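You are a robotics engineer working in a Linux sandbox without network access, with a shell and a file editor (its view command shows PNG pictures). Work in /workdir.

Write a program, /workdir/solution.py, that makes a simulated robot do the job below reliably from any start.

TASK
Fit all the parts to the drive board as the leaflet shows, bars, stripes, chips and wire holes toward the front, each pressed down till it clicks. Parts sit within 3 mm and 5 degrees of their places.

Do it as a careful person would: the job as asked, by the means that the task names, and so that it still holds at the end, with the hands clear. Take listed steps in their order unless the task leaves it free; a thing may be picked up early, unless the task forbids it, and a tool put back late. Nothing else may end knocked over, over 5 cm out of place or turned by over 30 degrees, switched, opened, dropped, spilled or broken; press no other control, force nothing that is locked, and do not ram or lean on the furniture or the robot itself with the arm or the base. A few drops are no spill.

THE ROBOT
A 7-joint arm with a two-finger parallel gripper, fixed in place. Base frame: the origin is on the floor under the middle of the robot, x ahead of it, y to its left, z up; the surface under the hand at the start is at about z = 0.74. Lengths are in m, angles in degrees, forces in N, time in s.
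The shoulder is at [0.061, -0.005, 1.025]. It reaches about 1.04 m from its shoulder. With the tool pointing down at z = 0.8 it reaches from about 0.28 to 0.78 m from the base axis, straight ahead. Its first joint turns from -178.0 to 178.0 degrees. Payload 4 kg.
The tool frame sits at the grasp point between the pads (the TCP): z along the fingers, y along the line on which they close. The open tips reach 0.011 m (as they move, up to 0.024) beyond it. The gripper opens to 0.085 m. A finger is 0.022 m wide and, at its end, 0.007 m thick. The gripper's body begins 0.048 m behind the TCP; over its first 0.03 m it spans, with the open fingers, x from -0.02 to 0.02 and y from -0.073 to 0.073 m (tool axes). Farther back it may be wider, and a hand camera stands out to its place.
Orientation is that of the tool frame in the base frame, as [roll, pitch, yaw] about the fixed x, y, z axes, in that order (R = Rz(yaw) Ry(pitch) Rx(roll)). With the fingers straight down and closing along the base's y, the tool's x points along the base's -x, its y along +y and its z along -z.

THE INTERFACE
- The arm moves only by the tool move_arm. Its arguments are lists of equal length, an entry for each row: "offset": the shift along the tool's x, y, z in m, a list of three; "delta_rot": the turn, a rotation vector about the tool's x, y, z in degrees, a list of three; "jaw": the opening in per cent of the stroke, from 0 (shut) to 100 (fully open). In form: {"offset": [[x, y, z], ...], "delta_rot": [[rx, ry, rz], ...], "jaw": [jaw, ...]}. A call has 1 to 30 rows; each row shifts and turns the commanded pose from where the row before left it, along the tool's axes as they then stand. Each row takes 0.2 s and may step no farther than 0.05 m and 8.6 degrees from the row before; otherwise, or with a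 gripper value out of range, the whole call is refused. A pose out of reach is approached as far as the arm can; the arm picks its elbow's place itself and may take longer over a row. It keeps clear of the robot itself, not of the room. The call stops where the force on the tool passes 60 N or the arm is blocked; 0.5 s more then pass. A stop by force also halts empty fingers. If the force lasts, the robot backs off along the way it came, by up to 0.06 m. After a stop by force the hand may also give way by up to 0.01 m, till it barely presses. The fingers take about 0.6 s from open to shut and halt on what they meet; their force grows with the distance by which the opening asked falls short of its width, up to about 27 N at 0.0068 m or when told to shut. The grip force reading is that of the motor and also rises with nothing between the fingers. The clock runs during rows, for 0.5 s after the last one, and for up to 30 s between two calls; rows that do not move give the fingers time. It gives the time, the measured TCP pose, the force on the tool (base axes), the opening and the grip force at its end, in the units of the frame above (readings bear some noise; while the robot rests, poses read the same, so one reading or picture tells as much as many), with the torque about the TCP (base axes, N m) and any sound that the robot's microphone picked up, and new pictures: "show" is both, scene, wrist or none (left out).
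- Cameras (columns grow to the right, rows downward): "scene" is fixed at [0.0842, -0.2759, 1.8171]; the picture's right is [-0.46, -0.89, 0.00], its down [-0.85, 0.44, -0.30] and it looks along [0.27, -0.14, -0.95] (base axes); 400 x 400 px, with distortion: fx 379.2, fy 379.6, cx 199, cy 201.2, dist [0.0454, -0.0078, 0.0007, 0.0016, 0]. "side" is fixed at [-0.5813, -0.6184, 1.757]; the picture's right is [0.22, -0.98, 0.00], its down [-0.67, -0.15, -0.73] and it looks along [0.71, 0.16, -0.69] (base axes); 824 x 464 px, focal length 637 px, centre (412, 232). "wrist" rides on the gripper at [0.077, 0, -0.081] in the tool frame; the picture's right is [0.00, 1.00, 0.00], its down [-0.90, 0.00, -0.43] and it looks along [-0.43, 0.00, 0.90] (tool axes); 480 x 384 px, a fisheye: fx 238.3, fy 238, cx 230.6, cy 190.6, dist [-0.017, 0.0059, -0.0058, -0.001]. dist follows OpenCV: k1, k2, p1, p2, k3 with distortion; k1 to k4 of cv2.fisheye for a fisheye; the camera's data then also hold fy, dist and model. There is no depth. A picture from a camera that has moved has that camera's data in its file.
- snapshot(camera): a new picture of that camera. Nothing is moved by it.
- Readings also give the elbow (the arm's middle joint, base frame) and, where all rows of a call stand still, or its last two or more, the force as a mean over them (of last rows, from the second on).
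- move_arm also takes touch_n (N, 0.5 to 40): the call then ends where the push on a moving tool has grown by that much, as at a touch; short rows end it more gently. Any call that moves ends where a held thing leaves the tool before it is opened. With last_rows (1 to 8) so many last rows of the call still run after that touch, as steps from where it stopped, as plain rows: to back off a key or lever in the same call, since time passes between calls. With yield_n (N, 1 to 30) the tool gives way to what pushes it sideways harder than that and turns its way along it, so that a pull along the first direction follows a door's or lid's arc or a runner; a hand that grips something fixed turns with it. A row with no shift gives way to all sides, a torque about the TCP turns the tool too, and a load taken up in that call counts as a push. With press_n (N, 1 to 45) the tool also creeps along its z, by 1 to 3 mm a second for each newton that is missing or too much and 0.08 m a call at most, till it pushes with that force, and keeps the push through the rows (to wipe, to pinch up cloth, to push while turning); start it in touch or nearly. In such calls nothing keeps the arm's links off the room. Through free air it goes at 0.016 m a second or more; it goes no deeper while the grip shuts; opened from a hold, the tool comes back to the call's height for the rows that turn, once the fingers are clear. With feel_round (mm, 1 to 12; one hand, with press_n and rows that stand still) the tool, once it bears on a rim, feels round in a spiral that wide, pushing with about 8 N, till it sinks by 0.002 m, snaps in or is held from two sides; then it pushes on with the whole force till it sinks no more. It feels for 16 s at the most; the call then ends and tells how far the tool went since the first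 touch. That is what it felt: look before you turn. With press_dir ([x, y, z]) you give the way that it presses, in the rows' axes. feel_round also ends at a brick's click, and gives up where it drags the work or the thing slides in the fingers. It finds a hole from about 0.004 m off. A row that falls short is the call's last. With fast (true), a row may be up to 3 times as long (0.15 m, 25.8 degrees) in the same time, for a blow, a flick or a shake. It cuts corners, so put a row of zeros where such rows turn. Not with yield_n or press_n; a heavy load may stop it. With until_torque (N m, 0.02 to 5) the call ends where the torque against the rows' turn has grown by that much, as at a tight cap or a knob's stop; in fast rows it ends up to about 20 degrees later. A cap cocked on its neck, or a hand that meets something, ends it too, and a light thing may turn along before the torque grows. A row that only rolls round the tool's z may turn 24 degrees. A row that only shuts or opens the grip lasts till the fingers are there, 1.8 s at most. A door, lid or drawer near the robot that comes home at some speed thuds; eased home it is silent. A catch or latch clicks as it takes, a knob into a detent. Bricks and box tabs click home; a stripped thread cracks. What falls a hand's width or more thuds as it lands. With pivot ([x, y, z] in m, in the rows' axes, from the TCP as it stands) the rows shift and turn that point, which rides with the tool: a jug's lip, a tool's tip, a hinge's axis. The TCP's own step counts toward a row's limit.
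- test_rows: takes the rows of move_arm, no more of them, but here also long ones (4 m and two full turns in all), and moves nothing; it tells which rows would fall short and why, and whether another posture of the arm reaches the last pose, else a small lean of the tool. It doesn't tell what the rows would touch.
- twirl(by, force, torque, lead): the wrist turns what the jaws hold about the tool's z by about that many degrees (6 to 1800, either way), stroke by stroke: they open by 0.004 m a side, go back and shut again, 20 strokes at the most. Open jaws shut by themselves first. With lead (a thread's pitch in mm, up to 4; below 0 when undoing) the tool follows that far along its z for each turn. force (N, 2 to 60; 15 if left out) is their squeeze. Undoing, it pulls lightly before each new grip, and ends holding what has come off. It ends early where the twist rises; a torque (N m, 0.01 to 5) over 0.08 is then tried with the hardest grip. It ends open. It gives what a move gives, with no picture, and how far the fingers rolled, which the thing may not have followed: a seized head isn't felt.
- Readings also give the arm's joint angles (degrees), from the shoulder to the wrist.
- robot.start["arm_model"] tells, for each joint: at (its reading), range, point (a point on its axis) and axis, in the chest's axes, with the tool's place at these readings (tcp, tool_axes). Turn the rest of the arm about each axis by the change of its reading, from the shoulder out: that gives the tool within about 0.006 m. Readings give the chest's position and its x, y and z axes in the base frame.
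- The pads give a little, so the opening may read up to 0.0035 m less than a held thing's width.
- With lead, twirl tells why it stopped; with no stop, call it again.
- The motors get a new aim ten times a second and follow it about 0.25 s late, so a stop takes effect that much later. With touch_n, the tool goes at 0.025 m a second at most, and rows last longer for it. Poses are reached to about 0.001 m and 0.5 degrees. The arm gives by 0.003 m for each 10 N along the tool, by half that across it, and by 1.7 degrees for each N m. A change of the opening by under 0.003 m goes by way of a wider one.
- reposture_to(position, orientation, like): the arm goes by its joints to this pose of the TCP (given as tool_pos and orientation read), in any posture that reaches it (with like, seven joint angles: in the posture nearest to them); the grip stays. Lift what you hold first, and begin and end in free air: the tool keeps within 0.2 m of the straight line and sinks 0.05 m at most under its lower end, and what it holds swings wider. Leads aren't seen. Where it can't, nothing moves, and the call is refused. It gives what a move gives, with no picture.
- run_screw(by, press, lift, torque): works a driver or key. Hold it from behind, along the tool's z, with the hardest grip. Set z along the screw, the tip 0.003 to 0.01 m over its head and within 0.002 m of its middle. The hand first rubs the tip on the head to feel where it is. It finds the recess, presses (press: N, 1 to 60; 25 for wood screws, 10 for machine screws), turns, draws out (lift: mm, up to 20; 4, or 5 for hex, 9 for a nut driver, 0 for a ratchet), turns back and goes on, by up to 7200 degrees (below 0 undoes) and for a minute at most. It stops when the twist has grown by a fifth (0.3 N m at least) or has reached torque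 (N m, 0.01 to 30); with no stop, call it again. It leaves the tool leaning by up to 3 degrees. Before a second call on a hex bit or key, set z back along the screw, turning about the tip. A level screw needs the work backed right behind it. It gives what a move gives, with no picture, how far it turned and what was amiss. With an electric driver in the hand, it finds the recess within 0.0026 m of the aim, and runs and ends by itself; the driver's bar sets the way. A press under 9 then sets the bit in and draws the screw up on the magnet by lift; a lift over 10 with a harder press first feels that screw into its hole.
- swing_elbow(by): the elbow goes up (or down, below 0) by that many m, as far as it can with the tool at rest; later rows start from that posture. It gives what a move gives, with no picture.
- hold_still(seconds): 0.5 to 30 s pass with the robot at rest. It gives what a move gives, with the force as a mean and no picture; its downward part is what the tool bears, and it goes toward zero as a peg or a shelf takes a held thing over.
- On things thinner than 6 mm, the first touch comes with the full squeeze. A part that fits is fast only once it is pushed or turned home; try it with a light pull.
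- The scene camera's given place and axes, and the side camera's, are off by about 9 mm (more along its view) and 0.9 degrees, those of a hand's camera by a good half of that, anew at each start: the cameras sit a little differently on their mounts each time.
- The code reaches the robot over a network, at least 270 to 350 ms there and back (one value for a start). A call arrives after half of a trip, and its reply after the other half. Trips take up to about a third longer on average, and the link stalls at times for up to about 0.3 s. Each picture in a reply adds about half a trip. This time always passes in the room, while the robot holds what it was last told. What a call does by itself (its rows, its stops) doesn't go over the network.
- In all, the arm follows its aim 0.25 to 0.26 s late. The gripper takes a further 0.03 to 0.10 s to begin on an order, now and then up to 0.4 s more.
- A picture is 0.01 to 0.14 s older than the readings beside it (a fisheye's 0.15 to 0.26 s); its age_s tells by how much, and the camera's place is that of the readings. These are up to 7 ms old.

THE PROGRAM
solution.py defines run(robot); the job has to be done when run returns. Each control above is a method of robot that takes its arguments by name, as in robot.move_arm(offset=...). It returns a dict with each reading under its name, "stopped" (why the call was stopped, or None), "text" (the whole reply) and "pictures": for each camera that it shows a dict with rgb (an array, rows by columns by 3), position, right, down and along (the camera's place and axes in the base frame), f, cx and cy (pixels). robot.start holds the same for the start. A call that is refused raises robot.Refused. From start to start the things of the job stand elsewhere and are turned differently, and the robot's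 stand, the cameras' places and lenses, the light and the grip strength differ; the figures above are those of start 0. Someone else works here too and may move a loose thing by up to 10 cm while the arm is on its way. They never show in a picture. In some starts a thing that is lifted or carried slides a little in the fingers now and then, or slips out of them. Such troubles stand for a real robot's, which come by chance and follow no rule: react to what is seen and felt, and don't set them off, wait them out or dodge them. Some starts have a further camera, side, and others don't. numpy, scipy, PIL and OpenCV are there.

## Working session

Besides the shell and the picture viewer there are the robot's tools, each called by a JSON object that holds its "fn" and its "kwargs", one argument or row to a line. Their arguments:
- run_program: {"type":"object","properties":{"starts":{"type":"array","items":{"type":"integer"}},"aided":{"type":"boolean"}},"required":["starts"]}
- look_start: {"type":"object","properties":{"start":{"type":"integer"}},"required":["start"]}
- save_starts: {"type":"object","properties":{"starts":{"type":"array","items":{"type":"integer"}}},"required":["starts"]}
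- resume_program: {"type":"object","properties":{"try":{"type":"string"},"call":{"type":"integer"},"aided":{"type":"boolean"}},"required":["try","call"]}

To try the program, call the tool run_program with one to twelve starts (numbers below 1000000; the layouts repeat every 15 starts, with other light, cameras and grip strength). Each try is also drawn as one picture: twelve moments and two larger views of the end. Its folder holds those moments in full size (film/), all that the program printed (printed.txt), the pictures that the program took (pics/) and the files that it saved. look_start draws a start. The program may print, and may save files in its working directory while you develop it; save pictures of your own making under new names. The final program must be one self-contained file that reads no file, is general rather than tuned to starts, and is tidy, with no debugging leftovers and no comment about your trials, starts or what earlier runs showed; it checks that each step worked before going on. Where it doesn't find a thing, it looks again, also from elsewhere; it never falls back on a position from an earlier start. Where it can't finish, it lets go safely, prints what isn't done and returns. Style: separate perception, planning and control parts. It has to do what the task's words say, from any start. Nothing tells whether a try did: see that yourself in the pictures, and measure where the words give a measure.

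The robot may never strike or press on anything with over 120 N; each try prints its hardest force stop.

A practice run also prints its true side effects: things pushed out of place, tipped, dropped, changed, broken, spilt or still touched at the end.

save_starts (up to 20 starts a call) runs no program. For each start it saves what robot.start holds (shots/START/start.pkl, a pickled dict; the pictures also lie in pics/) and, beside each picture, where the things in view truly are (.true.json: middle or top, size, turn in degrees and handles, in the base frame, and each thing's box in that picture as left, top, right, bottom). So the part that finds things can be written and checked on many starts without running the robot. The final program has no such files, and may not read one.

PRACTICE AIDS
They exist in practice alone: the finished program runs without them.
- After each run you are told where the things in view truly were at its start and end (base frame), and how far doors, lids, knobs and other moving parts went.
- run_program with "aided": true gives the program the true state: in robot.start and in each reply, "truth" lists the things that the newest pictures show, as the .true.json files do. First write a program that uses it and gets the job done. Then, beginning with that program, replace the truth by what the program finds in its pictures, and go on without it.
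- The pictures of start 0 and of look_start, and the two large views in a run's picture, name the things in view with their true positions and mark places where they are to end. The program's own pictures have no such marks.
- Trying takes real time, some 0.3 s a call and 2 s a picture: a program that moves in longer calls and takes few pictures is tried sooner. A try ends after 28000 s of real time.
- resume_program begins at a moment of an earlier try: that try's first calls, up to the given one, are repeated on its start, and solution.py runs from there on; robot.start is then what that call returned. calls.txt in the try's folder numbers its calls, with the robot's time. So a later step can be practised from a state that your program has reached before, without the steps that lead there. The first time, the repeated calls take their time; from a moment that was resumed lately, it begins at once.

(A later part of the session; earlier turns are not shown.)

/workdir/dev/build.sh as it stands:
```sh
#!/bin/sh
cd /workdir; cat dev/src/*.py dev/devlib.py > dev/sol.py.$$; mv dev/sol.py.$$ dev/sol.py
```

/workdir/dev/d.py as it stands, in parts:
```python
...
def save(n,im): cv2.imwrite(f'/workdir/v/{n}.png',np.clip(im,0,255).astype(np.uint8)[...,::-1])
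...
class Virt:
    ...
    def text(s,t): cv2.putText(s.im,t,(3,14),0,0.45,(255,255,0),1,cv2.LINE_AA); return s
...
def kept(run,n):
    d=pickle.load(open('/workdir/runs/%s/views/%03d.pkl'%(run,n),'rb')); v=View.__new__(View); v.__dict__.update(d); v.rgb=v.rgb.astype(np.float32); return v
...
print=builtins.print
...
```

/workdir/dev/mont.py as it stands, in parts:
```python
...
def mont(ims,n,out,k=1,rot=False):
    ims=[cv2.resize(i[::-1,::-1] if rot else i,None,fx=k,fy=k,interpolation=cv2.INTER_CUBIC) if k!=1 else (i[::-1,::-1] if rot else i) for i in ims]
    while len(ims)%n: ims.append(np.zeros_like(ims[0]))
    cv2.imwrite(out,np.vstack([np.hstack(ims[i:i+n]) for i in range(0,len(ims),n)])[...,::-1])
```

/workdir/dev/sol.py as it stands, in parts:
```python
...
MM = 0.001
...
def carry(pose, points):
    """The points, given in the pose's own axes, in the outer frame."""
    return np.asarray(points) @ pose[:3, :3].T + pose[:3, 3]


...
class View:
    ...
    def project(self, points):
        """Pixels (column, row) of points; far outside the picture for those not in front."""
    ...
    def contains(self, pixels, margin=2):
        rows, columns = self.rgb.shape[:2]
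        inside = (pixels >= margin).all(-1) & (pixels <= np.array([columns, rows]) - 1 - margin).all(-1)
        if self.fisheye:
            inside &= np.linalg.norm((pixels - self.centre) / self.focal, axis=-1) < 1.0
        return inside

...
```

View /workdir/runs/014_start8/film.png

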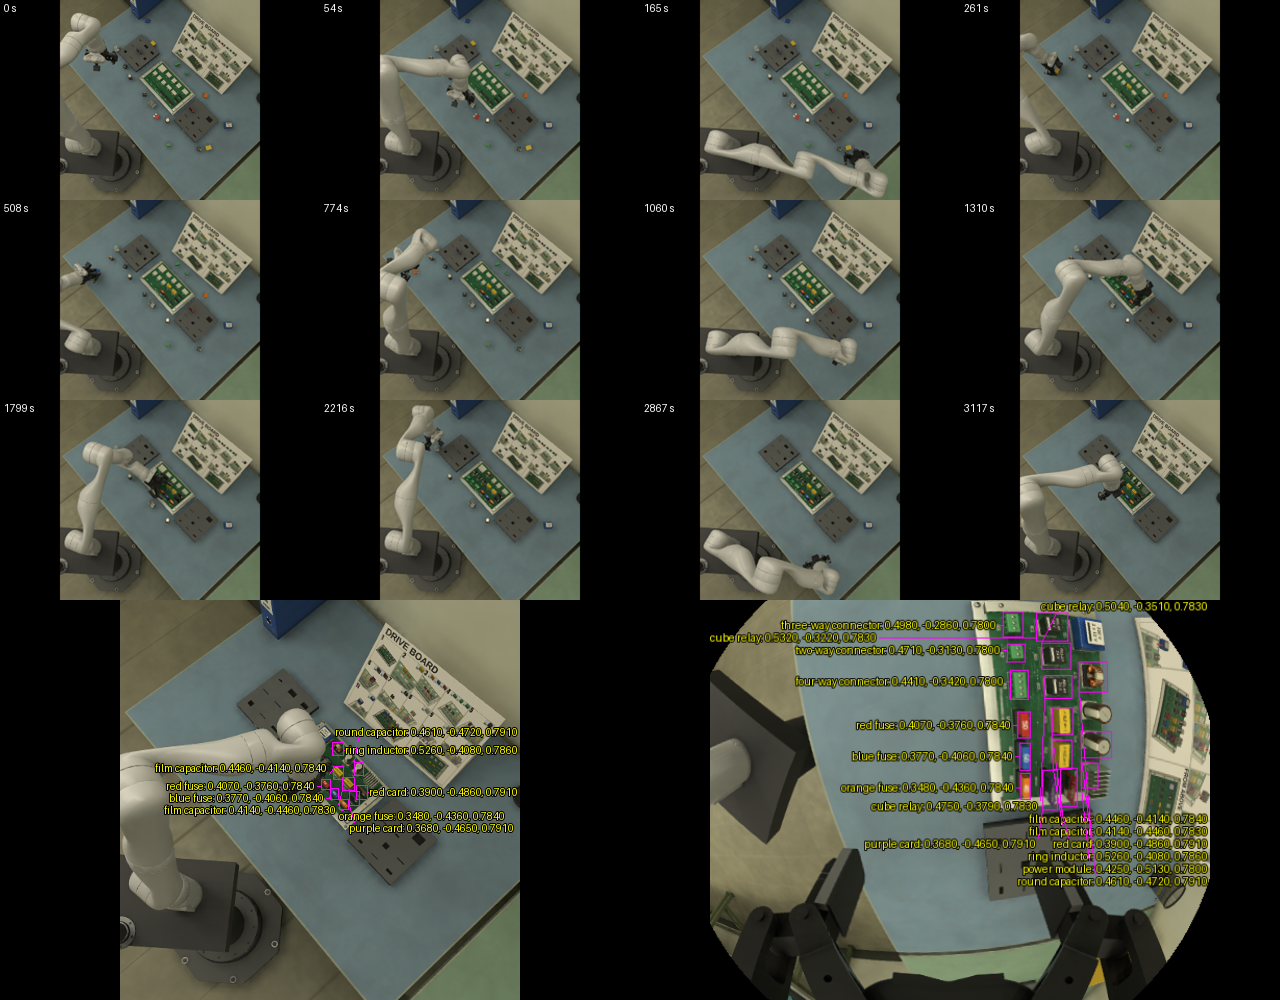

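```bash
cd /workdir; sed -n '1,75p' runs/014_start9/trace.txt | cut -c1-230
```

```text
  31.9 c20 v4 board [607.8  41.4 740. ] -89.73 [ 3.7 -3.3 -0.9] [-0.2  0.4  0.1] 0.87
  92.2 c61 v14 parts 19 of 19 sought ['film capacitor', 'film capacitor', 'red fuse', 'blue fuse']
  92.2 c61 v14 ===== 0 film capacitor cpu 87
 131.8 c65 v15 see film capacitor 1 at [-346. -132.    7.] tilt 90 flat col 0.88 edge 0.52 top 335 front inf moved [-0.   0.4 -0.1][-0.   0.   0.5]
 139.8 c69 v16 see film capacitor 2 at [-346. -132.    7.] tilt 90 flat col 0.79 edge 0.59 top 1037 front inf moved [ 0.6  0.2 -0.2][ 0.  -0.   0.1]
 146.5 c73 v17 see film capacitor 3 at [-346. -132.    7.] tilt 90 flat col 0.80 edge 0.62 top 1060 front inf moved [ 0.   0.  -0.1][-0.   0.  -0.1]
 146.5 c73 v17 plan film capacitor x w32 lean 45>-45 gaps 6.0 6.0 cost 3.4 FINAL
 154.9 c78 v18 see film capacitor 4 at [-347. -132.    7.] tilt 90 flat col 0.79 edge 0.64 top 1032 front inf moved [-0.  0.  0.][ 0.  -0.   0.1]
 161.8 c82 v18 grasp False [-0.5 -0.9 -0.5] [-0.1 -0.1 -0.5]
 163.5 c83 v18 closed 32.2 32.0 [ 0.   0.2 -0.1] 23.9
 165.0 c84 v18 lifted 32.2 [ 0.  -0.4  0. ] []
 172.4 c88 v19 held 0.65 [ 0.  -0.5  0.1][0.  9.2 0. ]
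 172.4 c88 v19 board seen [-1.  -0.1  0.4][-0.3  0.2 -0.1]
 178.4 c91 v19 down True [-0.7 -0.6  5.2] [ 0.5 -0.3  0.1] []
 181.7 c92 v19 pressed stopped in row 3: it sank and bears again, or is h [-1.1 -1.7 -1. ] [-1.9 -0.8  8.8] ['heard: snap'] ['the tool went since the first touch: [-0.0006, -0.001, -0.0057]', 'heard: snap']
 186.8 c95 v19 left [0.1 0.  0.1] ['heard: snap']
 186.8 c95 v19 ===== 1 film capacitor cpu 91
 202.7 c101 v20 see film capacitor 1 at [ 128. -143.    7.] tilt 90 flat col 0.84 edge 0.55 top 645 front inf moved [-0.3  1.  -0. ][ 107.4 -144.4    0. ]
 214.8 c106 v21 see film capacitor 2 at [ 128. -143.    7.] tilt 90 flat col 0.81 edge 0.67 top 1228 front inf moved [ 0.4 -0.3 -0.1][-0.  0. -0.]
 214.8 c106 v21 plan film capacitor x w32 lean -45>45 gaps 6.0 2.5 cost 5.5 FINAL
 222.9 c111 v22 see film capacitor 3 at [ 128. -143.    7.] tilt 90 flat col 0.78 edge 0.70 top 1180 front inf moved [0. 0. 0.][ 0.  -0.  -0.1]
 230.1 c115 v22 grasp False [0.8 0.4 0. ] [ 0.5 -0.1 -0.2]
 231.9 c116 v22 closed 31.8 32.0 [-0.1  0.1 -0.4] 23.5
 233.4 c117 v22 lifted 31.8 [ 0.1 -0.1 -0.8] []
 241.3 c121 v23 held 0.75 [-2.5 -1.   0. ][-0.1 -6.1 -0.3]
 241.3 c121 v23 board seen [-0.4 -0.4  0.1][-0.1  0.1  0. ]
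 246.7 c124 v23 down True [-0.3 -0.3  7.6] [-0.3  1.2  0.6] []
 255.1 c125 v23 pressed stopped in row 3: it sank and bears again, or is h [-4.9  0.5  0.4] [-0.8 -1.   8.1] ['heard: snap'] ['the tool went since the first touch: [-0.0044, 0.001, -0.0066]', 'heard: snap']
 260.3 c128 v23 left [-0.4 -0.8  0.1] ['heard: snap']
 260.3 c128 v23 ===== 2 red fuse cpu 94
 262.1 c129 v23 unwind [ -34.6   52.8  -42.6  137.7  162.1   58.5 -140.5] every row is in reach
 283.0 c137 v24 see red fuse 1 at [ 367. -174.    4.] tilt 90 flat col 0.80 edge 0.75 top 2343 front inf moved [-0.1  0.6 -0.3][-0.   0.   0.3]
 290.5 c141 v25 see red fuse 2 at [ 367. -174.    4.] tilt 90 flat col 0.67 edge 0.72 top 5160 front inf moved [-0.   0.1  0.1][ 0. -0. -0.]
 290.5 c141 v25 plan red fuse x w28 lean 60>-30 gaps 6.0 6.0 cost 4.2 FINAL
 300.1 c146 v26 see red fuse 3 at [ 367. -174.    4.] tilt 90 flat col 0.67 edge 0.76 top 6192 front inf moved [-0.   0.1 -0. ][-0.   0.   0.1]
 306.8 c150 v26 grasp False [-0.4 -0.3  0.3] [0.3 0.  0.2]
 308.6 c151 v26 closed 28.6 28.0 [-0.2 -0.1  0.3] 23.5
 310.1 c152 v26 lifted 28.6 [ 0.2 -0.3  0.5] []
 316.3 c154 v26 >> Setback: the arm was stopped on its way (None).
 327.8 c160 v26 put True [-0.7  0.6  0.5] [-0.5  0.2  0.8]
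 339.1 c168 v27 see red fuse 1 at [ 415. -264.    4.] tilt 90 flat col 0.75 edge 0.85 top 2236 front inf moved [  4.3   0.9 -13. ][-0.6 89.8 -0.7]
 346.2 c172 v28 see red fuse 2 at [ 414. -264.    4.] tilt 90 flat col 0.55 edge 0.80 top 3652 front inf moved [-0.   0.1  0.1][-0.  0. -0.]
 346.2 c172 v28 plan red fuse x w28 lean -45>45 gaps 6.0 6.0 cost 4.7 FINAL
 354.8 c177 v29 see red fuse 3 at [ 415. -264.    4.] tilt 88 col 0.50 edge 0.77 top 3834 front inf moved [ 0.1 -0.1  0. ][-0.4 -1.8  0.1]
 361.4 c181 v29 grasp False [0.  0.2 0.6] [ 0.  -0.6  0.1]
 363.2 c182 v29 closed 28.6 28.0 [-0.1  0.1  0.4] 23.6
 364.7 c183 v29 lifted 28.6 [ 0.3 -0.4 -0.1] []
 371.6 c187 v30 held 0.60 [ 0.  -1.2 -0.1][-0.  -0.8 -0. ]
 371.6 c187 v30 board seen [-0.3 -0.2  0.5][-0.1  0.1  0. ]
 377.3 c190 v30 down True [-0.  -0.1  7.1] [ 1.6  0.3 -1.5] []
 381.1 c191 v30 pressed stopped in row 3: it sank and bears again, or is h [-0.2  0.  -2. ] [-2.3  0.3  8.8] ['heard: snap'] ['the tool went since the first touch: [-0.0001, 0.0001, -0.0079]', 'heard: snap']
 385.1 c194 v30 left [0.2 0.1 0.1] ['heard: snap']
 385.1 c194 v30 ===== 3 blue fuse cpu 97
 387.0 c201 v30 unwind [  7.   48.6   3.1 145.8  -2.3 -63.7  -3.9] would fall short: row 1, 2, 3, 4, 5, 6, 7, 8, 9, 10, 11 (row 1: joint 4 at its end (1 is at the shoulder); short by 0.014 m and 0.0 degrees; another posture of 
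 406.9 c214 v31 see blue fuse 1 at [-289.  144.    4.] tilt 90 flat col 0.91 edge 0.88 top 1835 front inf moved [-0.  -0.2 -0.2][-0.   0.  -0.6]
 414.8 c218 v32 see blue fuse 2 at [-289.  144.    4.] tilt 87 col 0.76 edge 0.84 top 4527 front inf moved [ 0.1  0.2 -0. ][ 2.4 -1.9 -0.2]
 414.8 c218 v32 plan blue fuse x w28 lean 11>7 gaps 6.0 6.0 cost 9.7 
 426.7 c223 v33 see blue fuse 3 at [-289.  144.    4.] tilt 87 col 0.77 edge 0.83 top 6238 front inf moved [ 0.1  0.1 -0.2][ 0.4 -0.2 -0.2]
 434.5 c227 v33 grasp False [-0.3  1.4 -0.2] [0.2 0.  0.6]
 436.1 c228 v33 closed 28.8 28.0 [0.  0.1 0.7] 23.9
 437.6 c229 v33 lifted 28.8 [-0.6 -0.4  0.3] ['stops so far: 1']
 449.1 c234 v34 held 0.72 [-1.6 -0.7  0.1][-0.1 -0.7 -0.1]
 454.0 c237 v34 put True [0.9 0.  1.3] [ 1.  -0.4  0.1]
 464.8 c245 v35 see blue fuse 1 at [ 418. -272.    4.] tilt 90 flat col 0.87 edge 0.76 top 2640 front inf moved [-0.2  0.2 -1.3][0.1 0.1 0.4]
 472.4 c249 v36 see blue fuse 2 at [ 418. -272.    4.] tilt 90 flat col 0.66 edge 0.76 top 3978 front inf moved [-0.   0.2  0.3][-0.   0.   0.1]
 472.4 c249 v36 plan blue fuse x w28 lean 60>-30 gaps 6.0 2.5 cost 5.4 FINAL
 481.6 c254 v37 see blue fuse 3 at [ 418. -272.    4.] tilt 89 col 0.69 edge 0.79 top 5955 front inf moved [-0. -0.  0.][ 0.  -1.5 -0.4]
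 488.4 c258 v37 grasp False [ 0.6 -0.3  0.3] [-0.4 -0.2 -0.6]
 490.1 c259 v37 closed 28.7 28.0 [-0.1  0.2  0.6] 23.8
 491.6 c260 v37 lifted 28.7 [ 0.2 -0.4 -0.1] ['stops so far: 1']
 503.4 c265 v38 held 0.75 [-0.1 -0.8  0.1][ 0.  -2.3 -0.1]
 503.4 c265 v38 board seen [0.4 0.2 0.7][ 0.2 -0.2 -0.1]
 509.3 c268 v38 down True [-0.4 -0.6  7.3] [ 0.3 -0.3 -0.7] []
 512.8 c269 v38 pressed stopped in row 3: it sank and bears again, or is h [ 1.9 -0.3 -0.2] [-0.6  0.2  7.8] ['heard: snap'] ['the tool went since the first touch: [0.0014, 0.0001, -0.0065]', 'heard: snap', 'stops so far: 1']
 518.2 c272 v38 left [0.6 0.4 1.1] ['heard: snap']
```

```bash
cd /workdir; for s in 0 8 9 11; do echo "## $s"; grep -o "heard: [a-z ,']*" runs/014_start$s/replies.txt | sort | uniq -c; grep -n "heard" runs/014_start$s/replies.txt | grep -v "heard: snap" | sed 's/| orientation.*| heard/ heard/' | cut -c1-200; done; sed -n '152,155p' runs/014_start9/replies.txt | cut -c1-700;  sed -n '190,196p' runs/014_start9/replies.txt | cut -c1-700
```

```text
## 0
      1 heard: snap
     13 heard: snap 
## 8
      1 heard: snap
     18 heard: snap 
## 9
      1 heard: pop 
     19 heard: snap 
210:210 reposture_to {'position': [0.525566830812824, 0.24410048121291855, 1.01], 'orientation': [179.9999999999345, -19.99999999997999, 27.65826974252106], 'like': [27.658269742361824, 18.13339505069
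## 11
      2 heard: snap
     17 heard: snap 
152 move_arm {'offset': 3, 'delta_rot': 3, 'jaw': 3} t: 310.1 | tool_pos: [0.4568, -0.3198, 0.7788] | orientation: [177.7, -58.3, -158.7] | force: [0.2, -0.3, 0.5] | wrist_torque: [0.0, 0.0, 0.01] | grip_width: 0.0286 | gripper_force: 24.2 | joint angles: [-8.2, 83.5, 42.6, 40.6, -0.7, 103.9, -127.2]
153 test_rows {'offset': 15, 'delta_rot': 15, 'jaw': 15} every row is in reach
154 move_arm {'offset': 25, 'delta_rot': 25, 'jaw': 25} t: 316.3 | tool_pos: [0.5638, 0.0218, 0.8464] | orientation: [-178.1, 28.7, 1.9] | force: [0.1, -0.6, -0.1] | wrist_torque: [0.01, 0.0, -0.01] | grip_width: 0.0286 | gripper_force: 23.4 | joint angles: [-3.5, 60.4, -12.7, 52.6, 7.4, 96.5, -5.4]
155 test_rows {'offset': 19, 'delta_rot': 19, 'jaw': 19} every row is in reach
190 move_arm {'offset': 10, 'delta_rot': 10, 'jaw': 10, 'touch_n': 4} t: 377.3 | tool_pos: [0.5318, 0.0216, 0.8057] | orientation: [-179.9, -45.5, 0.2] | force: [1.6, 0.3, -1.5] | wrist_torque: [-0.03, 0.03, -0.05] | grip_width: 0.0283 | gripper_force: 23.8 | joint angles: [6.7, 42.4, 3.3, 143.5, -1.6, -51.2, -3.5] | stopped in row 7: the force on the tool changed by as much as was asked; the commanded pose now lies on the row's line, as far along as the tool got
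191 move_arm {'offset': 3, 'delta_rot': 3, 'jaw': 3, 'press_n': 18, 'press_dir': [-0.715783569507989, -0.0014620136610155419, 0.6983206599682242], 'feel_round': 3} t: 381.1 | tool_pos: [0.5316, 0.0217, 0.7966] | orientation: [-179.8, -49.4, 0.0] | force: [-0.2, -0.9, -1.5] | mean force: [-2.31, 0.3, 8.85] | wrist_torque: [0.04, 0.04, 0.0] | grip_width: 0.0283 | gripper_force: 23.4 | joint angles: [7.0, 48.7, 3.1, 145.9, -2.2, -63.8, -4.0] | the tool went since the first touch: [-0.0001, 0.0001, -0.0079] | heard: snap | stopped in row 3: it sank and bears again, or is held from two sides; the commanded pose is now the measured one
192 move_arm {'offset': 2, 'delta_rot': 2, 'jaw': 2} t: 382.3 | tool_pos: [0.5316, 0.0217, 0.7966] | orientation: [-179.8, -49.4, 0.1] | force: [1.5, 0.2, -2.3] | mean force: [0.5, -0.3, -2.51] | wrist_torque: [0.02, 0.07, -0.01] | grip_width: 0.0283 | gripper_force: 23.7 | joint angles: [7.0, 48.7, 3.1, 145.9, -2.3, -63.9, -4.0]
193 move_arm {'offset': 3, 'delta_rot': 3, 'jaw': 3} t: 384.0 | tool_pos: [0.5318, 0.0218, 0.7969] | orientation: [-179.8, -49.4, 0.1] | force: [-0.1, -0.1, 0.0] | mean force: [0.09, 0.2, -0.23] | wrist_torque: [0.03, -0.01, 0.0] | grip_width: 0.0398 | gripper_force: 0.0 | joint angles: [7.0, 48.7, 3.1, 145.8, -2.3, -63.7, -3.9]
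194 move_arm {'offset': 6, 'delta_rot': 6, 'jaw': 6} t: 385.1 | tool_pos: [0.5318, 0.0218, 0.797] | orientation: [-179.8, -49.4, 0.1] | force: [0.2, 0.1, 0.1] | wrist_torque: [0.0, 0.01, 0.02] | grip_width: 0.0398 | gripper_force: 0.0 | joint angles: [7.0, 48.6, 3.1, 145.8, -2.3, -63.7, -3.9] | out of reach, approached as far as the arm can: row 1 (row 1: joint 4 at its end (1 is at the shoulder); short by 0.005 m and 0.0 degrees)
195 move_arm {'offset': 3, 'delta_rot': 3, 'jaw': 3} t: 387.0 | tool_pos: [0.5318, 0.0218, 0.797] | orientation: [-179.8, -49.4, 0.1] | force: [0.0, 0.0, 0.0] | mean force: [-0.01, 0.11, 0.11] | wrist_torque: [0.02, -0.03, -0.03] | grip_width: 0.0852 | gripper_force: 0.0 | joint angles: [7.0, 48.6, 3.1, 145.8, -2.3, -63.7, -3.9]
196 test_rows {'offset': 16, 'delta_rot': 16, 'jaw': 16} would fall short: row 1 (row 1: joint 4 at its end (1 is at the shoulder); short by 0.037 m and 0.0 degrees; another posture of the arm reaches the last pose)
```

```bash
cd /workdir; cat dev/mont.py; cat > dev/v1.py <<'E'
from d import *
run=sys.argv[1]; at=np.array(eval(sys.argv[2]))*MM; half=float(sys.argv[3])*MM; ns=eval(sys.argv[4])
ims=[]
for n in ns:
    v=kept(run,n); P=carry(v.scene['board'],at)
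    if not v.contains(v.project(P)): continue
    ims.append(Virt(v,P,half,256).text('v%d'%n).im)
save('a',mont(ims,5)); print(len(ims))
E
cd dev; python3 v1.py 014_start9 '(40,-54,45)' 50 '[30,38,46,47,48,52,53,56,57,60,61,64,65,68,69,72,73,76,80,84,87,91,95,99,103,160,161,162,163]' 2>&1 | tail -3
```

```text
import sys,cv2,numpy as np,pickle
def mont(ims,n,out,k=1,rot=False):
    ims=[cv2.resize(i[::-1,::-1] if rot else i,None,fx=k,fy=k,interpolation=cv2.INTER_CUBIC) if k!=1 else (i[::-1,::-1] if rot else i) for i in ims]
    while len(ims)%n: ims.append(np.zeros_like(ims[0]))
    cv2.imwrite(out,np.vstack([np.hstack(ims[i:i+n]) for i in range(0,len(ims),n)])[...,::-1])
    save('a',mont(ims,5)); print(len(ims))
             ~~~~^^^^^^^
TypeError: mont() missing 1 required positional argument: 'out'
```

```bash
cd /workdir; awk '/===== 16/,/===== 18/' runs/014_start11/trace.txt | cut -c1-210 | head -70
```

```text
1719.8 c902 v133 ===== 16 round capacitor cpu 199
1730.5 c907 v134 see round capacitor 1 at [ 244. -120.   24.] tilt 0 flat col 0.49 edge 0.56 top 5809 front 217 moved [-0.2  0.9 -0.3][ 0.  -0.  -6.4]
1737.6 c911 v135 see round capacitor 2 at [ 244. -120.   24.] tilt 0 flat col 0.49 edge 0.60 top 14353 front 1613 moved [ 0.1 -0.2  0.1][ 0.  -0.   9.6]
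1737.6 c911 v135 plan round capacitor x w25 lean 0>-0 gaps 6.0 6.0 cost 0.7 FINAL
1747.0 c916 v136 see round capacitor 3 at [ 244. -120.   24.] tilt 0 flat col 0.51 edge 0.59 top 17953 front 1679 moved [ 0.1 -0.1 -0.1][-0.  0. -0.]
1757.2 c920 v136 grasp False [-0.1  0.1  1.1] [0.  0.5 0.4]
1758.8 c921 v136 closed 24.9 25.0 [ 0.1 -0.3  0.6] 27.4
1760.3 c922 v136 lifted 24.9 [-0.1 -0.4 -0.6] []
1766.6 c926 v137 held 0.59 [-1.3 -0.5  0.3][ 0.1 -0.7 -0.1]
1766.6 c926 v137 board seen [ 0.5 -0.6  0.8][ 0.  -0.1  0.1]
1772.1 c929 v137 down True [0.5 0.2 6.9] [0.6 1.3 0.7] []
1786.8 c930 v137 pressed stopped in row 3: it sank and bears again, or is h [ 1.6 -1.8  1.2] [-0.1 -0.1  8.4] [] ['the tool went since the first touch: [0.0006, -0.0017, -0.0057]']
1788.2 c931 v137 pressed more [ 1.7 -1.8  1.1] [-4.4  5.1 15. ] []
1799.5 c939 v137 left [ 0.1 -0.3  0.5] []
1805.4 c944 v138 see round capacitor 1 at [ 6. 39. 52.] tilt 26 col 0.25 edge 0.34 top 4606 front 284 moved [-12.1  10.7  -0.5][14.8 18.6 -2.9]
1829.8 c957 v141 parts 2 of 3 sought ['round capacitor']
1829.8 c957 v141 >> Setback: the round capacitor is not where it was.
1836.2 c961 v142 see round capacitor 1 at [-189. -127.   23.] tilt 0 flat col 0.52 edge 0.66 top 6236 front 205 moved [ 0.3  0.5 -0.4][-0.   0.  -1.7]
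1844.0 c965 v143 see round capacitor 2 at [-188. -127.   24.] tilt 0 flat col 0.53 edge 0.59 top 12105 front 954 moved [-0.4 -0.3  0.2][ 0.   0.  10.9]
1853.5 c969 v144 see round capacitor 3 at [-188. -126.   24.] tilt 0 flat col 0.49 edge 0.59 top 17719 front 5467 moved [ 0.2 -0.   0. ][  0.   -0.  -11.4]
1864.0 c973 v145 see round capacitor 4 at [-188. -126.   24.] tilt 0 flat col 0.52 edge 0.56 top 22840 front 7266 moved [ 0.1 -0.1  0.1][-0.  0.  2.]
1881.3 c978 v146 see round capacitor 5 at [-188. -126.   24.] tilt 0 flat col 0.51 edge 0.54 top 21114 front 6965 moved [-0. -0.  0.][ 0.  -0.  -0.2]
1881.3 c978 v146 plan round capacitor x w25 lean 0>-0 gaps 6.0 6.0 cost 0.7 FINAL
1894.7 c983 v147 see round capacitor 6 at [-189. -127.   24.] tilt 0 flat col 0.47 edge 0.61 top 19347 front 5111 moved [0.1 0.5 0.1][-0.  0. -1.]
1903.8 c987 v147 grasp False [0.2 0.5 0.7] [-0.3 -0.3  0. ]
1905.4 c988 v147 closed 24.9 25.0 [-0.1 -0.2  0.1] 26.7
1906.8 c989 v147 lifted 24.9 [0.5 0.5 0.5] []
1912.0 c992 v147 >> Setback: the arm was stopped on its way (None).
1916.1 c994 v147 >> Setback: the arm was stopped on its way (None).
1923.9 c1000 v147 put True [-1.5 -0.2  0.3] [-1.   0.3  0.5]
1934.7 c1008 v148 see round capacitor 1 at [-367.  -25.   31.] tilt 94 col 0.36 edge 0.71 top 1037 front 4431 moved [16.7  6.  -3.6][-39.7  84.7   3.7]
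1943.6 c1012 v149 see round capacitor 2 at [-366.  -26.   31.] tilt 90 col 0.36 edge 0.60 top 1532 front 7332 moved [-1.1 -0.5 -0.8][ 2.6 -2.4  0.3]
1943.6 c1012 v149 plan round capacitor x w25 lean -37>60 gaps 4.0 6.0 cost 5.5 FINAL
1956.3 c1017 v150 see round capacitor 3 at [-366.  -26.   30.] tilt 91 col 0.34 edge 0.52 top 3077 front 9388 moved [-0.4  0.3 -0.3][1.7 1.4 0.6]
1967.0 c1021 v150 grasp False [-0.4 -0.4 -0.6] [0.  0.  1.3]
1968.7 c1022 v150 closed 24.8 25.0 [ 0.3 -0.   0.4] 27.0
1970.1 c1023 v150 lifted 24.8 [0.3 0.  0.7] []
1976.3 c1026 v150 >> Setback: the arm was stopped on its way (None).
1980.3 c1028 v150 >> Setback: the arm was stopped on its way (None).
1989.1 c1034 v150 put False [-0.1 -0.4 -6.6] [ 0.8 -0.3 -0.8]
2001.7 c1042 v151 see round capacitor 1 at [289. -14.  35.] tilt 0 flat col 0.69 edge 0.67 top 6051 front 620 moved [0.3 2.2 6.4][-0.  -0.1 -7.2]
2009.7 c1046 v152 see round capacitor 1 at [288. -13.  34.] tilt 0 flat col 0.05 edge 0.70 top 3310 front 1438 moved [ 0.9 -0.3 -0.1][ 0.  -0.  13.2]
2028.2 c1058 v155 parts 2 of 3 sought ['round capacitor', 'round capacitor']
2028.2 c1058 v155 >> Setback: the round capacitor is not where it was.
2035.5 c1062 v156 see round capacitor 1 at [289. -14.  35.] tilt 0 flat col 0.63 edge 0.69 top 5414 front 146 moved [-0.2 -0.1  0. ][  0.   -0.  -16.8]
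2043.4 c1066 v157 see round capacitor 2 at [289. -14.  35.] tilt 0 flat col 0.49 edge 0.58 top 9376 front 1592 moved [ 0.1 -0.   0.1][-0.   0.  17.1]
2058.5 c1071 v158 see round capacitor 3 at [289. -14.  35.] tilt 0 flat col 0.38 edge 0.54 top 12128 front 3520 moved [ 0.2 -0.2  0.2][-0.  0. -1.]
2069.1 c1075 v159 see round capacitor 4 at [289. -14.  35.] tilt 0 flat col 0.43 edge 0.55 top 16219 front 4238 moved [ 0.   0.  -0.1][-0.   0.   0.3]
2083.4 c1079 v160 see round capacitor 1 at [287. -14.  34.] tilt 1 col 0.11 edge 0.76 top 3614 front 42 moved [ 1.4  1.6 -1. ][  0.3  -0.6 -27. ]
2102.7 c1091 v163 parts 2 of 3 sought ['round capacitor', 'round capacitor']
2102.7 c1091 v163 >> Setback: the round capacitor is not where it was.
2110.3 c1095 v164 see round capacitor 1 at [289. -14.  35.] tilt 0 flat col 0.53 edge 0.52 top 4388 front 2245 moved [ 0.2 -0.1 -0.1][-0.  -0.   2.4]
2123.0 c1100 v165 see round capacitor 2 at [289. -14.  35.] tilt 0 flat col 0.54 edge 0.52 top 8498 front 2959 moved [-0.1  0.   0.2][-0.   0.  -0.2]
2133.6 c1104 v166 see round capacitor 3 at [289. -14.  35.] tilt 0 flat col 0.43 edge 0.59 top 11776 front 3149 moved [-0.1  0.1  0.1][ 0.  -0.   0.5]
2143.7 c1108 v167 see round capacitor 1 at [288. -14.  35.] tilt 0 flat col 0.02 edge 0.75 top 3126 front 573 moved [ 0.5  0.5 -0.3][-0.   0.  -8.2]
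2162.6 c1120 v170 parts 2 of 3 sought ['round capacitor', 'round capacitor']
2162.6 c1120 v170 >> Setback: the round capacitor is not where it was.
2171.7 c1124 v171 see round capacitor 1 at [289. -15.  35.] tilt 0 flat col 0.66 edge 0.67 top 5401 front 231 moved [-0.3  0.5 -0. ][-0.   0.  -0.8]
2179.6 c1128 v172 see round capacitor 2 at [289. -14.  35.] tilt 0 flat col 0.47 edge 0.58 top 8574 front 1650 moved [ 0.1 -0.3  0.2][ 0.  -0.   6.3]
2195.1 c1133 v173 see round capacitor 3 at [289. -14.  35.] tilt 0 flat col 0.40 edge 0.53 top 11123 front 3572 moved [ 0.2 -0.2  0.1][-0.   0.  -0.8]
2205.9 c1137 v174 see round capacitor 4 at [289. -14.  35.] tilt 0 flat col 0.44 edge 0.52 top 15116 front 4254 moved [ 0.  -0.1 -0.1][-0.   0.  -0.5]
2220.7 c1141 v175 see round capacitor 1 at [287. -14.  34.] tilt 0 col 0.17 edge 0.83 top 3448 front 113 moved [ 1.3  1.3 -1. ][ -0.1  -0.4 -27.3]
2220.7 c1141 v175 plan round capacitor x w25 lean 0>-0 gaps 6.0 6.0 cost 0.7 FINAL
2230.3 c1146 v176 see round capacitor 2 at [289. -14.  35.] tilt 0 flat col 0.27 edge 0.76 top 6580 front 199 moved [-1.2 -1.   1. ][ 0.2  0.3 -1.2]
2240.1 c1150 v176 grasp False [0.1 1.3 0.2] [-0.6 -0.9 -0.6]
2241.8 c1151 v176 closed 24.7 25.0 [ 0.1  0.  -0. ] 26.4
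2243.2 c1152 v176 lifted 24.7 [ 0.8  0.9 -0.7] []
2248.2 c1155 v176 >> Setback: the arm was stopped on its way (None).
2252.3 c1157 v176 >> Setback: the arm was stopped on its way (None).
2252.3 c1157 v176 NOT DONE round capacitor
```

```bash
cd /workdir; sed -i 's/^save(.a.,mont(ims,5)); /mont(ims,5,"\/workdir\/v\/a.png"); /' dev/v1.py; for s in 0 8 9 11; do grep -h "out of reach" runs/014_start$s/replies.txt | grep move_arm | sed 's/move_arm.*joint angles/ /' | cut -c1-260 | head -8; echo; done
```

```text
84  : [-100.6, 84.0, 5.9, 2.2, -32.6, 108.0, -64.3] | out of reach, approached as far as the arm can: row 26 (row 26: joint 4 at its end (1 is at the shoulder); short by 0.006 m and 0.0 degrees)

194  : [7.0, 48.6, 3.1, 145.8, -2.3, -63.7, -3.9] | out of reach, approached as far as the arm can: row 1 (row 1: joint 4 at its end (1 is at the shoulder); short by 0.005 m and 0.0 degrees)
208  : [7.0, 48.6, 3.1, 145.8, -2.3, -63.7, -3.9] | out of reach, approached as far as the arm can: row 1 (row 1: joint 4 at its end (1 is at the shoulder); short by 0.018 m and 0.0 degrees)
```

```bash
cd /workdir; sed -n '990,1000p;1024,1029p;1153,1160p' runs/014_start11/replies.txt | sed 's/| force.*| joint angles/ q/' | cut -c1-420; sed -n '929,939p' runs/014_start11/replies.txt | cut -c1-600
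```

```text
990 test_rows {'offset': 15, 'delta_rot': 15, 'jaw': 15} every row is in reach
991 move_arm {'offset': 13, 'delta_rot': 13, 'jaw': 13} t: 1910.7 | tool_pos: [0.4552, -0.4752, 0.8571] | orientation: [-179.6, 0.1, -44.9]  q: [-42.3, 51.9, 18.6, 61.7, -16.0, 68.8, 15.1]
992 move_arm {'offset': 2, 'delta_rot': 2, 'jaw': 2} t: 1912.0 | tool_pos: [0.4619, -0.4817, 0.8438] | orientation: [179.9, -1.7, -44.8]  q: [-42.0, 52.7, 18.4, 62.8, -16.2, 65.1, 15.2] | heard: snap
993 test_rows {'offset': 16, 'delta_rot': 16, 'jaw': 16} every row is in reach
994 move_arm {'offset': 14, 'delta_rot': 14, 'jaw': 14} t: 1916.1 | tool_pos: [0.6433, -0.157, 0.8047] | orientation: [-178.1, 0.4, 30.1]  q: [-15.0, 54.1, 1.6, 65.9, -2.7, 61.7, 47.3]
995 test_rows {'offset': 6, 'delta_rot': 6, 'jaw': 6} every row is in reach
996 move_arm {'offset': 4, 'delta_rot': 4, 'jaw': 4} t: 1918.1 | tool_pos: [0.6497, -0.1632, 0.818] | orientation: [179.8, -0.1, 30.1]  q: [-14.5, 52.8, 2.2, 66.0, -1.9, 61.0, 46.8]
997 move_arm {'offset': 1, 'delta_rot': 1, 'jaw': 1} t: 1919.1 | tool_pos: [0.6495, -0.1637, 0.8181] | orientation: [179.8, 0.0, 30.1]  q: [-14.5, 52.8, 2.2, 66.0, -1.9, 61.1, 46.9]
998 move_arm {'offset': 3, 'delta_rot': 3, 'jaw': 3, 'touch_n': 2} t: 1920.5 | tool_pos: [0.6481, -0.1642, 0.8029] | orientation: [179.8, 0.0, 30.1]  q: [-14.6, 53.8, 2.1, 67.0, -1.9, 59.1, 46.9]
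999 move_arm {'offset': 3, 'delta_rot': 3, 'jaw': 3, 'touch_n': 2} t: 1922.0 | tool_pos: [0.6484, -0.1626, 0.7904] | orientation: [179.8, 0.0, 30.1]  q: [-14.5, 54.7, 2.1, 67.6, -1.9, 57.6, 46.8]
1000 move_arm {'offset': 10, 'delta_rot': 10, 'jaw': 10, 'touch_n': 2} t: 1923.9 | tool_pos: [0.6476, -0.1639, 0.7882] | orientation: [179.8, 0.0, 30.1]  q: [-14.7, 54.9, 2.1, 67.6, -1.9, 57.4, 46.9] | stopped in row 6: the force on the tool changed by as much as was asked; the commanded pose now lies on the row's line, as far along as the tool got
1024 test_rows {'offset': 21, 'delta_rot': 21, 'jaw': 21} every row is in reach
1025 move_arm {'offset': 19, 'delta_rot': 19, 'jaw': 19} t: 1975.0 | tool_pos: [0.4527, -0.4557, 0.8713] | orientation: [180.0, -60.2, -74.8]  q: [8.3, 61.5, 61.7, 121.8, 3.0, -23.5, -64.5]
1026 move_arm {'offset': 2, 'delta_rot': 2, 'jaw': 2} t: 1976.3 | tool_pos: [0.4523, -0.4577, 0.8525] | orientation: [-178.9, -62.0, -76.1]  q: [8.4, 66.5, 61.1, 121.8, -1.2, -26.5, -65.6]
1027 test_rows {'offset': 14, 'delta_rot': 14, 'jaw': 14} every row is in reach
1028 move_arm {'offset': 14, 'delta_rot': 14, 'jaw': 14} t: 1980.3 | tool_pos: [0.2109, -0.6135, 0.8142] | orientation: [177.9, -58.2, -87.8]  q: [-29.2, 67.6, 56.8, 120.2, 11.4, -41.2, -64.1]
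1029 test_rows {'offset': 6, 'delta_rot': 6, 'jaw': 6} every row is in reach
1153 test_rows {'offset': 14, 'delta_rot': 14, 'jaw': 14} every row is in reach
1154 move_arm {'offset': 14, 'delta_rot': 14, 'jaw': 14} t: 2247.1 | tool_pos: [0.4575, -0.4784, 0.8514] | orientation: [179.9, -0.4, -45.2]  q: [-68.2, 59.5, -45.3, 60.1, 39.7, 73.9, -16.9]
1155 move_arm {'offset': 1, 'delta_rot': 1, 'jaw': 1} t: 2248.2 | tool_pos: [0.4595, -0.48, 0.8494] | orientation: [179.7, -1.2, -45.3]  q: [-68.1, 59.3, -44.9, 60.8, 39.9, 72.6, -17.3]
1156 test_rows {'offset': 16, 'delta_rot': 16, 'jaw': 16} every row is in reach
1157 move_arm {'offset': 14, 'delta_rot': 14, 'jaw': 14} t: 2252.3 | tool_pos: [0.6449, -0.161, 0.8055] | orientation: [-178.7, -0.4, 30.2]  q: [-38.1, 65.4, -55.0, 65.3, 49.9, 72.6, 17.4]
1158 test_rows {'offset': 6, 'delta_rot': 6, 'jaw': 6} every row is in reach
1159 move_arm {'offset': 4, 'delta_rot': 4, 'jaw': 4} t: 2254.3 | tool_pos: [0.6498, -0.1639, 0.8188] | orientation: [-179.9, 0.3, 30.1]  q: [-37.4, 64.9, -55.9, 63.8, 51.1, 74.7, 17.0]
1160 move_arm {'offset': 1, 'delta_rot': 1, 'jaw': 1} t: 2255.3 | tool_pos: [0.6498, -0.1639, 0.8189] | orientation: [-179.9, 0.2, 30.1]  q: [-37.4, 64.9, -55.9, 63.8, 51.1, 74.7, 17.0]
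929 move_arm {'offset': 7, 'delta_rot': 7, 'jaw': 7, 'touch_n': 4} t: 1772.1 | tool_pos: [0.4576, -0.4775, 0.8115] | orientation: [-180.0, -0.8, -44.6] | force: [0.6, 1.3, 0.7] | wrist_torque: [-0.01, 0.01, 0.04] | grip_width: 0.0249 | gripper_force: 27.2 | joint angles: [-59.8, 56.2, -21.2, 63.8, 19.7, 62.4, -6.0] | stopped in row 6: the force on the tool changed by as much as was asked; the commanded pose now lies on the row's line, as far along as the tool got
930 move_arm {'offset': 3, 'delta_rot': 3, 'jaw': 3, 'press_n': 18, 'press_dir': [-0.013272107554516768, -0.0002046496591933479, 0.9999119007590507], 'feel_round': 3} t: 1786.8 | tool_pos: [0.4587, -0.4795, 0.8058] | orientation: [179.3, 1.4, -47.4] | force: [-0.7, 0.5, -0.3] | mean force: [-0.11, -0.1, 8.38] | wrist_torque: [-0.06, -0.06, -0.06] | grip_width: 0.0249 | gripper_force: 27.0 | joint angles: [-57.9, 58.1, -18.7, 59.9, 18.1, 66.0, -7.6] | the tool went since the first touch: [0.0006, -0.0017, -0.0057] | stopped in row 3: it sank and bears again, or is held from two sides; the comma
931 move_arm {'offset': 3, 'delta_rot': 3, 'jaw': 3, 'press_n': 25, 'press_dir': [0.024432178152653156, -0.01221335393565436, 0.999626881719554]} t: 1788.2 | tool_pos: [0.4588, -0.4795, 0.8057] | orientation: [179.2, 1.4, -47.5] | force: [-6.4, 7.9, 22.4] | mean force: [-4.44, 5.08, 14.96] | wrist_torque: [0.18, 0.16, -0.14] | grip_width: 0.0249 | gripper_force: 26.9 | joint angles: [-57.7, 58.2, -18.5, 59.8, 18.0, 66.0, -7.6]
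932 move_arm {'offset': 2, 'delta_rot': 2, 'jaw': 2} t: 1789.4 | tool_pos: [0.4587, -0.4794, 0.8057] | orientation: [179.2, 1.4, -47.5] | force: [-6.3, 7.3, 22.3] | mean force: [-6.22, 7.18, 22.11] | wrist_torque: [0.12, 0.13, -0.1] | grip_width: 0.0249 | gripper_force: 27.1 | joint angles: [-57.8, 58.2, -18.5, 59.8, 18.0, 66.0, -7.7]
933 move_arm {'offset': 2, 'delta_rot': 2, 'jaw': 2} t: 1790.7 | tool_pos: [0.4587, -0.4795, 0.8057] | orientation: [179.3, 1.4, -47.4] | force: [-3.2, 4.2, 12.7] | wrist_torque: [0.1, 0.04, -0.07] | grip_width: 0.0249 | gripper_force: 27.0 | joint angles: [-57.7, 58.1, -18.3, 59.9, 17.8, 65.9, -7.5]
934 move_arm {'offset': 2, 'delta_rot': 2, 'jaw': 2} t: 1791.9 | tool_pos: [0.4587, -0.4794, 0.8057] | orientation: [179.3, 1.4, -47.4] | force: [-2.6, 4.7, 11.9] | mean force: [-3.63, 4.12, 12.22] | wrist_torque: [0.06, 0.07, -0.15] | grip_width: 0.0249 | gripper_force: 26.9 | joint angles: [-57.7, 58.1, -18.3, 59.9, 17.8, 65.9, -7.5]
935 move_arm {'offset': 2, 'delta_rot': 2, 'jaw': 2} t: 1793.1 | tool_pos: [0.4587, -0.4794, 0.8057] | orientation: [179.3, 1.4, -47.4] | force: [-1.4, 2.0, 7.8] | wrist_torque: [-0.02, -0.04, -0.12] | grip_width: 0.0249 | gripper_force: 27.6 | joint angles: [-57.7, 58.0, -18.3, 59.9, 17.8, 65.9, -7.5]
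936 move_arm {'offset': 2, 'delta_rot': 2, 'jaw': 2} t: 1794.4 | tool_pos: [0.4587, -0.4794, 0.8057] | orientation: [179.3, 1.4, -47.4] | force: [-2.8, 2.5, 6.3] | mean force: [-1.99, 2.03, 6.48] | wrist_torque: [0.02, -0.02, -0.12] | grip_width: 0.0249 | gripper_force: 26.9 | joint angles: [-57.7, 58.0, -18.3, 59.9, 17.8, 65.9, -7.5]
937 move_arm {'offset': 1, 'delta_rot': 1, 'jaw': 1} t: 1795.4 | tool_pos: [0.4587, -0.4794, 0.8057] | orientation: [179.3, 1.4, -47.4] | force: [-0.9, 2.0, 3.3] | wrist_torque: [-0.06, -0.04, -0.07] | grip_width: 0.0249 | gripper_force: 26.5 | joint angles: [-57.7, 58.0, -18.3, 60.0, 17.7, 65.8, -7.5]
938 move_arm {'offset': 3, 'delta_rot': 3, 'jaw': 3} t: 1797.4 | tool_pos: [0.4587, -0.4795, 0.8057] | orientation: [179.3, 1.4, -47.4] | force: [-0.1, 0.7, 0.1] | mean force: [-0.27, -0.02, 0.01] | wrist_torque: [0.02, -0.01, -0.03] | grip_width: 0.0376 | gripper_force: 0.1 | joint angles: [-57.7, 58.0, -18.3, 60.0, 17.7, 65.9, -7.4]
939 move_arm {'offset': 6, 'delta_rot': 6, 'jaw': 6} t: 1799.5 | tool_pos: [0.4593, -0.4803, 0.8343] | orientation: [179.3, 1.4, -47.4] | force: [0.1, -0.3, 0.5] | wrist_torque: [-0.03, -0.02, -0.03] | grip_width: 0.0376 | gripper_force: 0.0 | joint angles: [-57.6, 56.2, -18.4, 58.1, 17.0, 69.3, -6.8]
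```

```bash
cd /workdir/dev; python3 v1.py 014_start11 '(5,52,55)' 45 '[137,138,139,140,141,145,146,177,178,179,180,181,183,184,185,186,187,188,189,190,194,195,196,197,198]' 2>&1 | tail -3
```

```text
14
```

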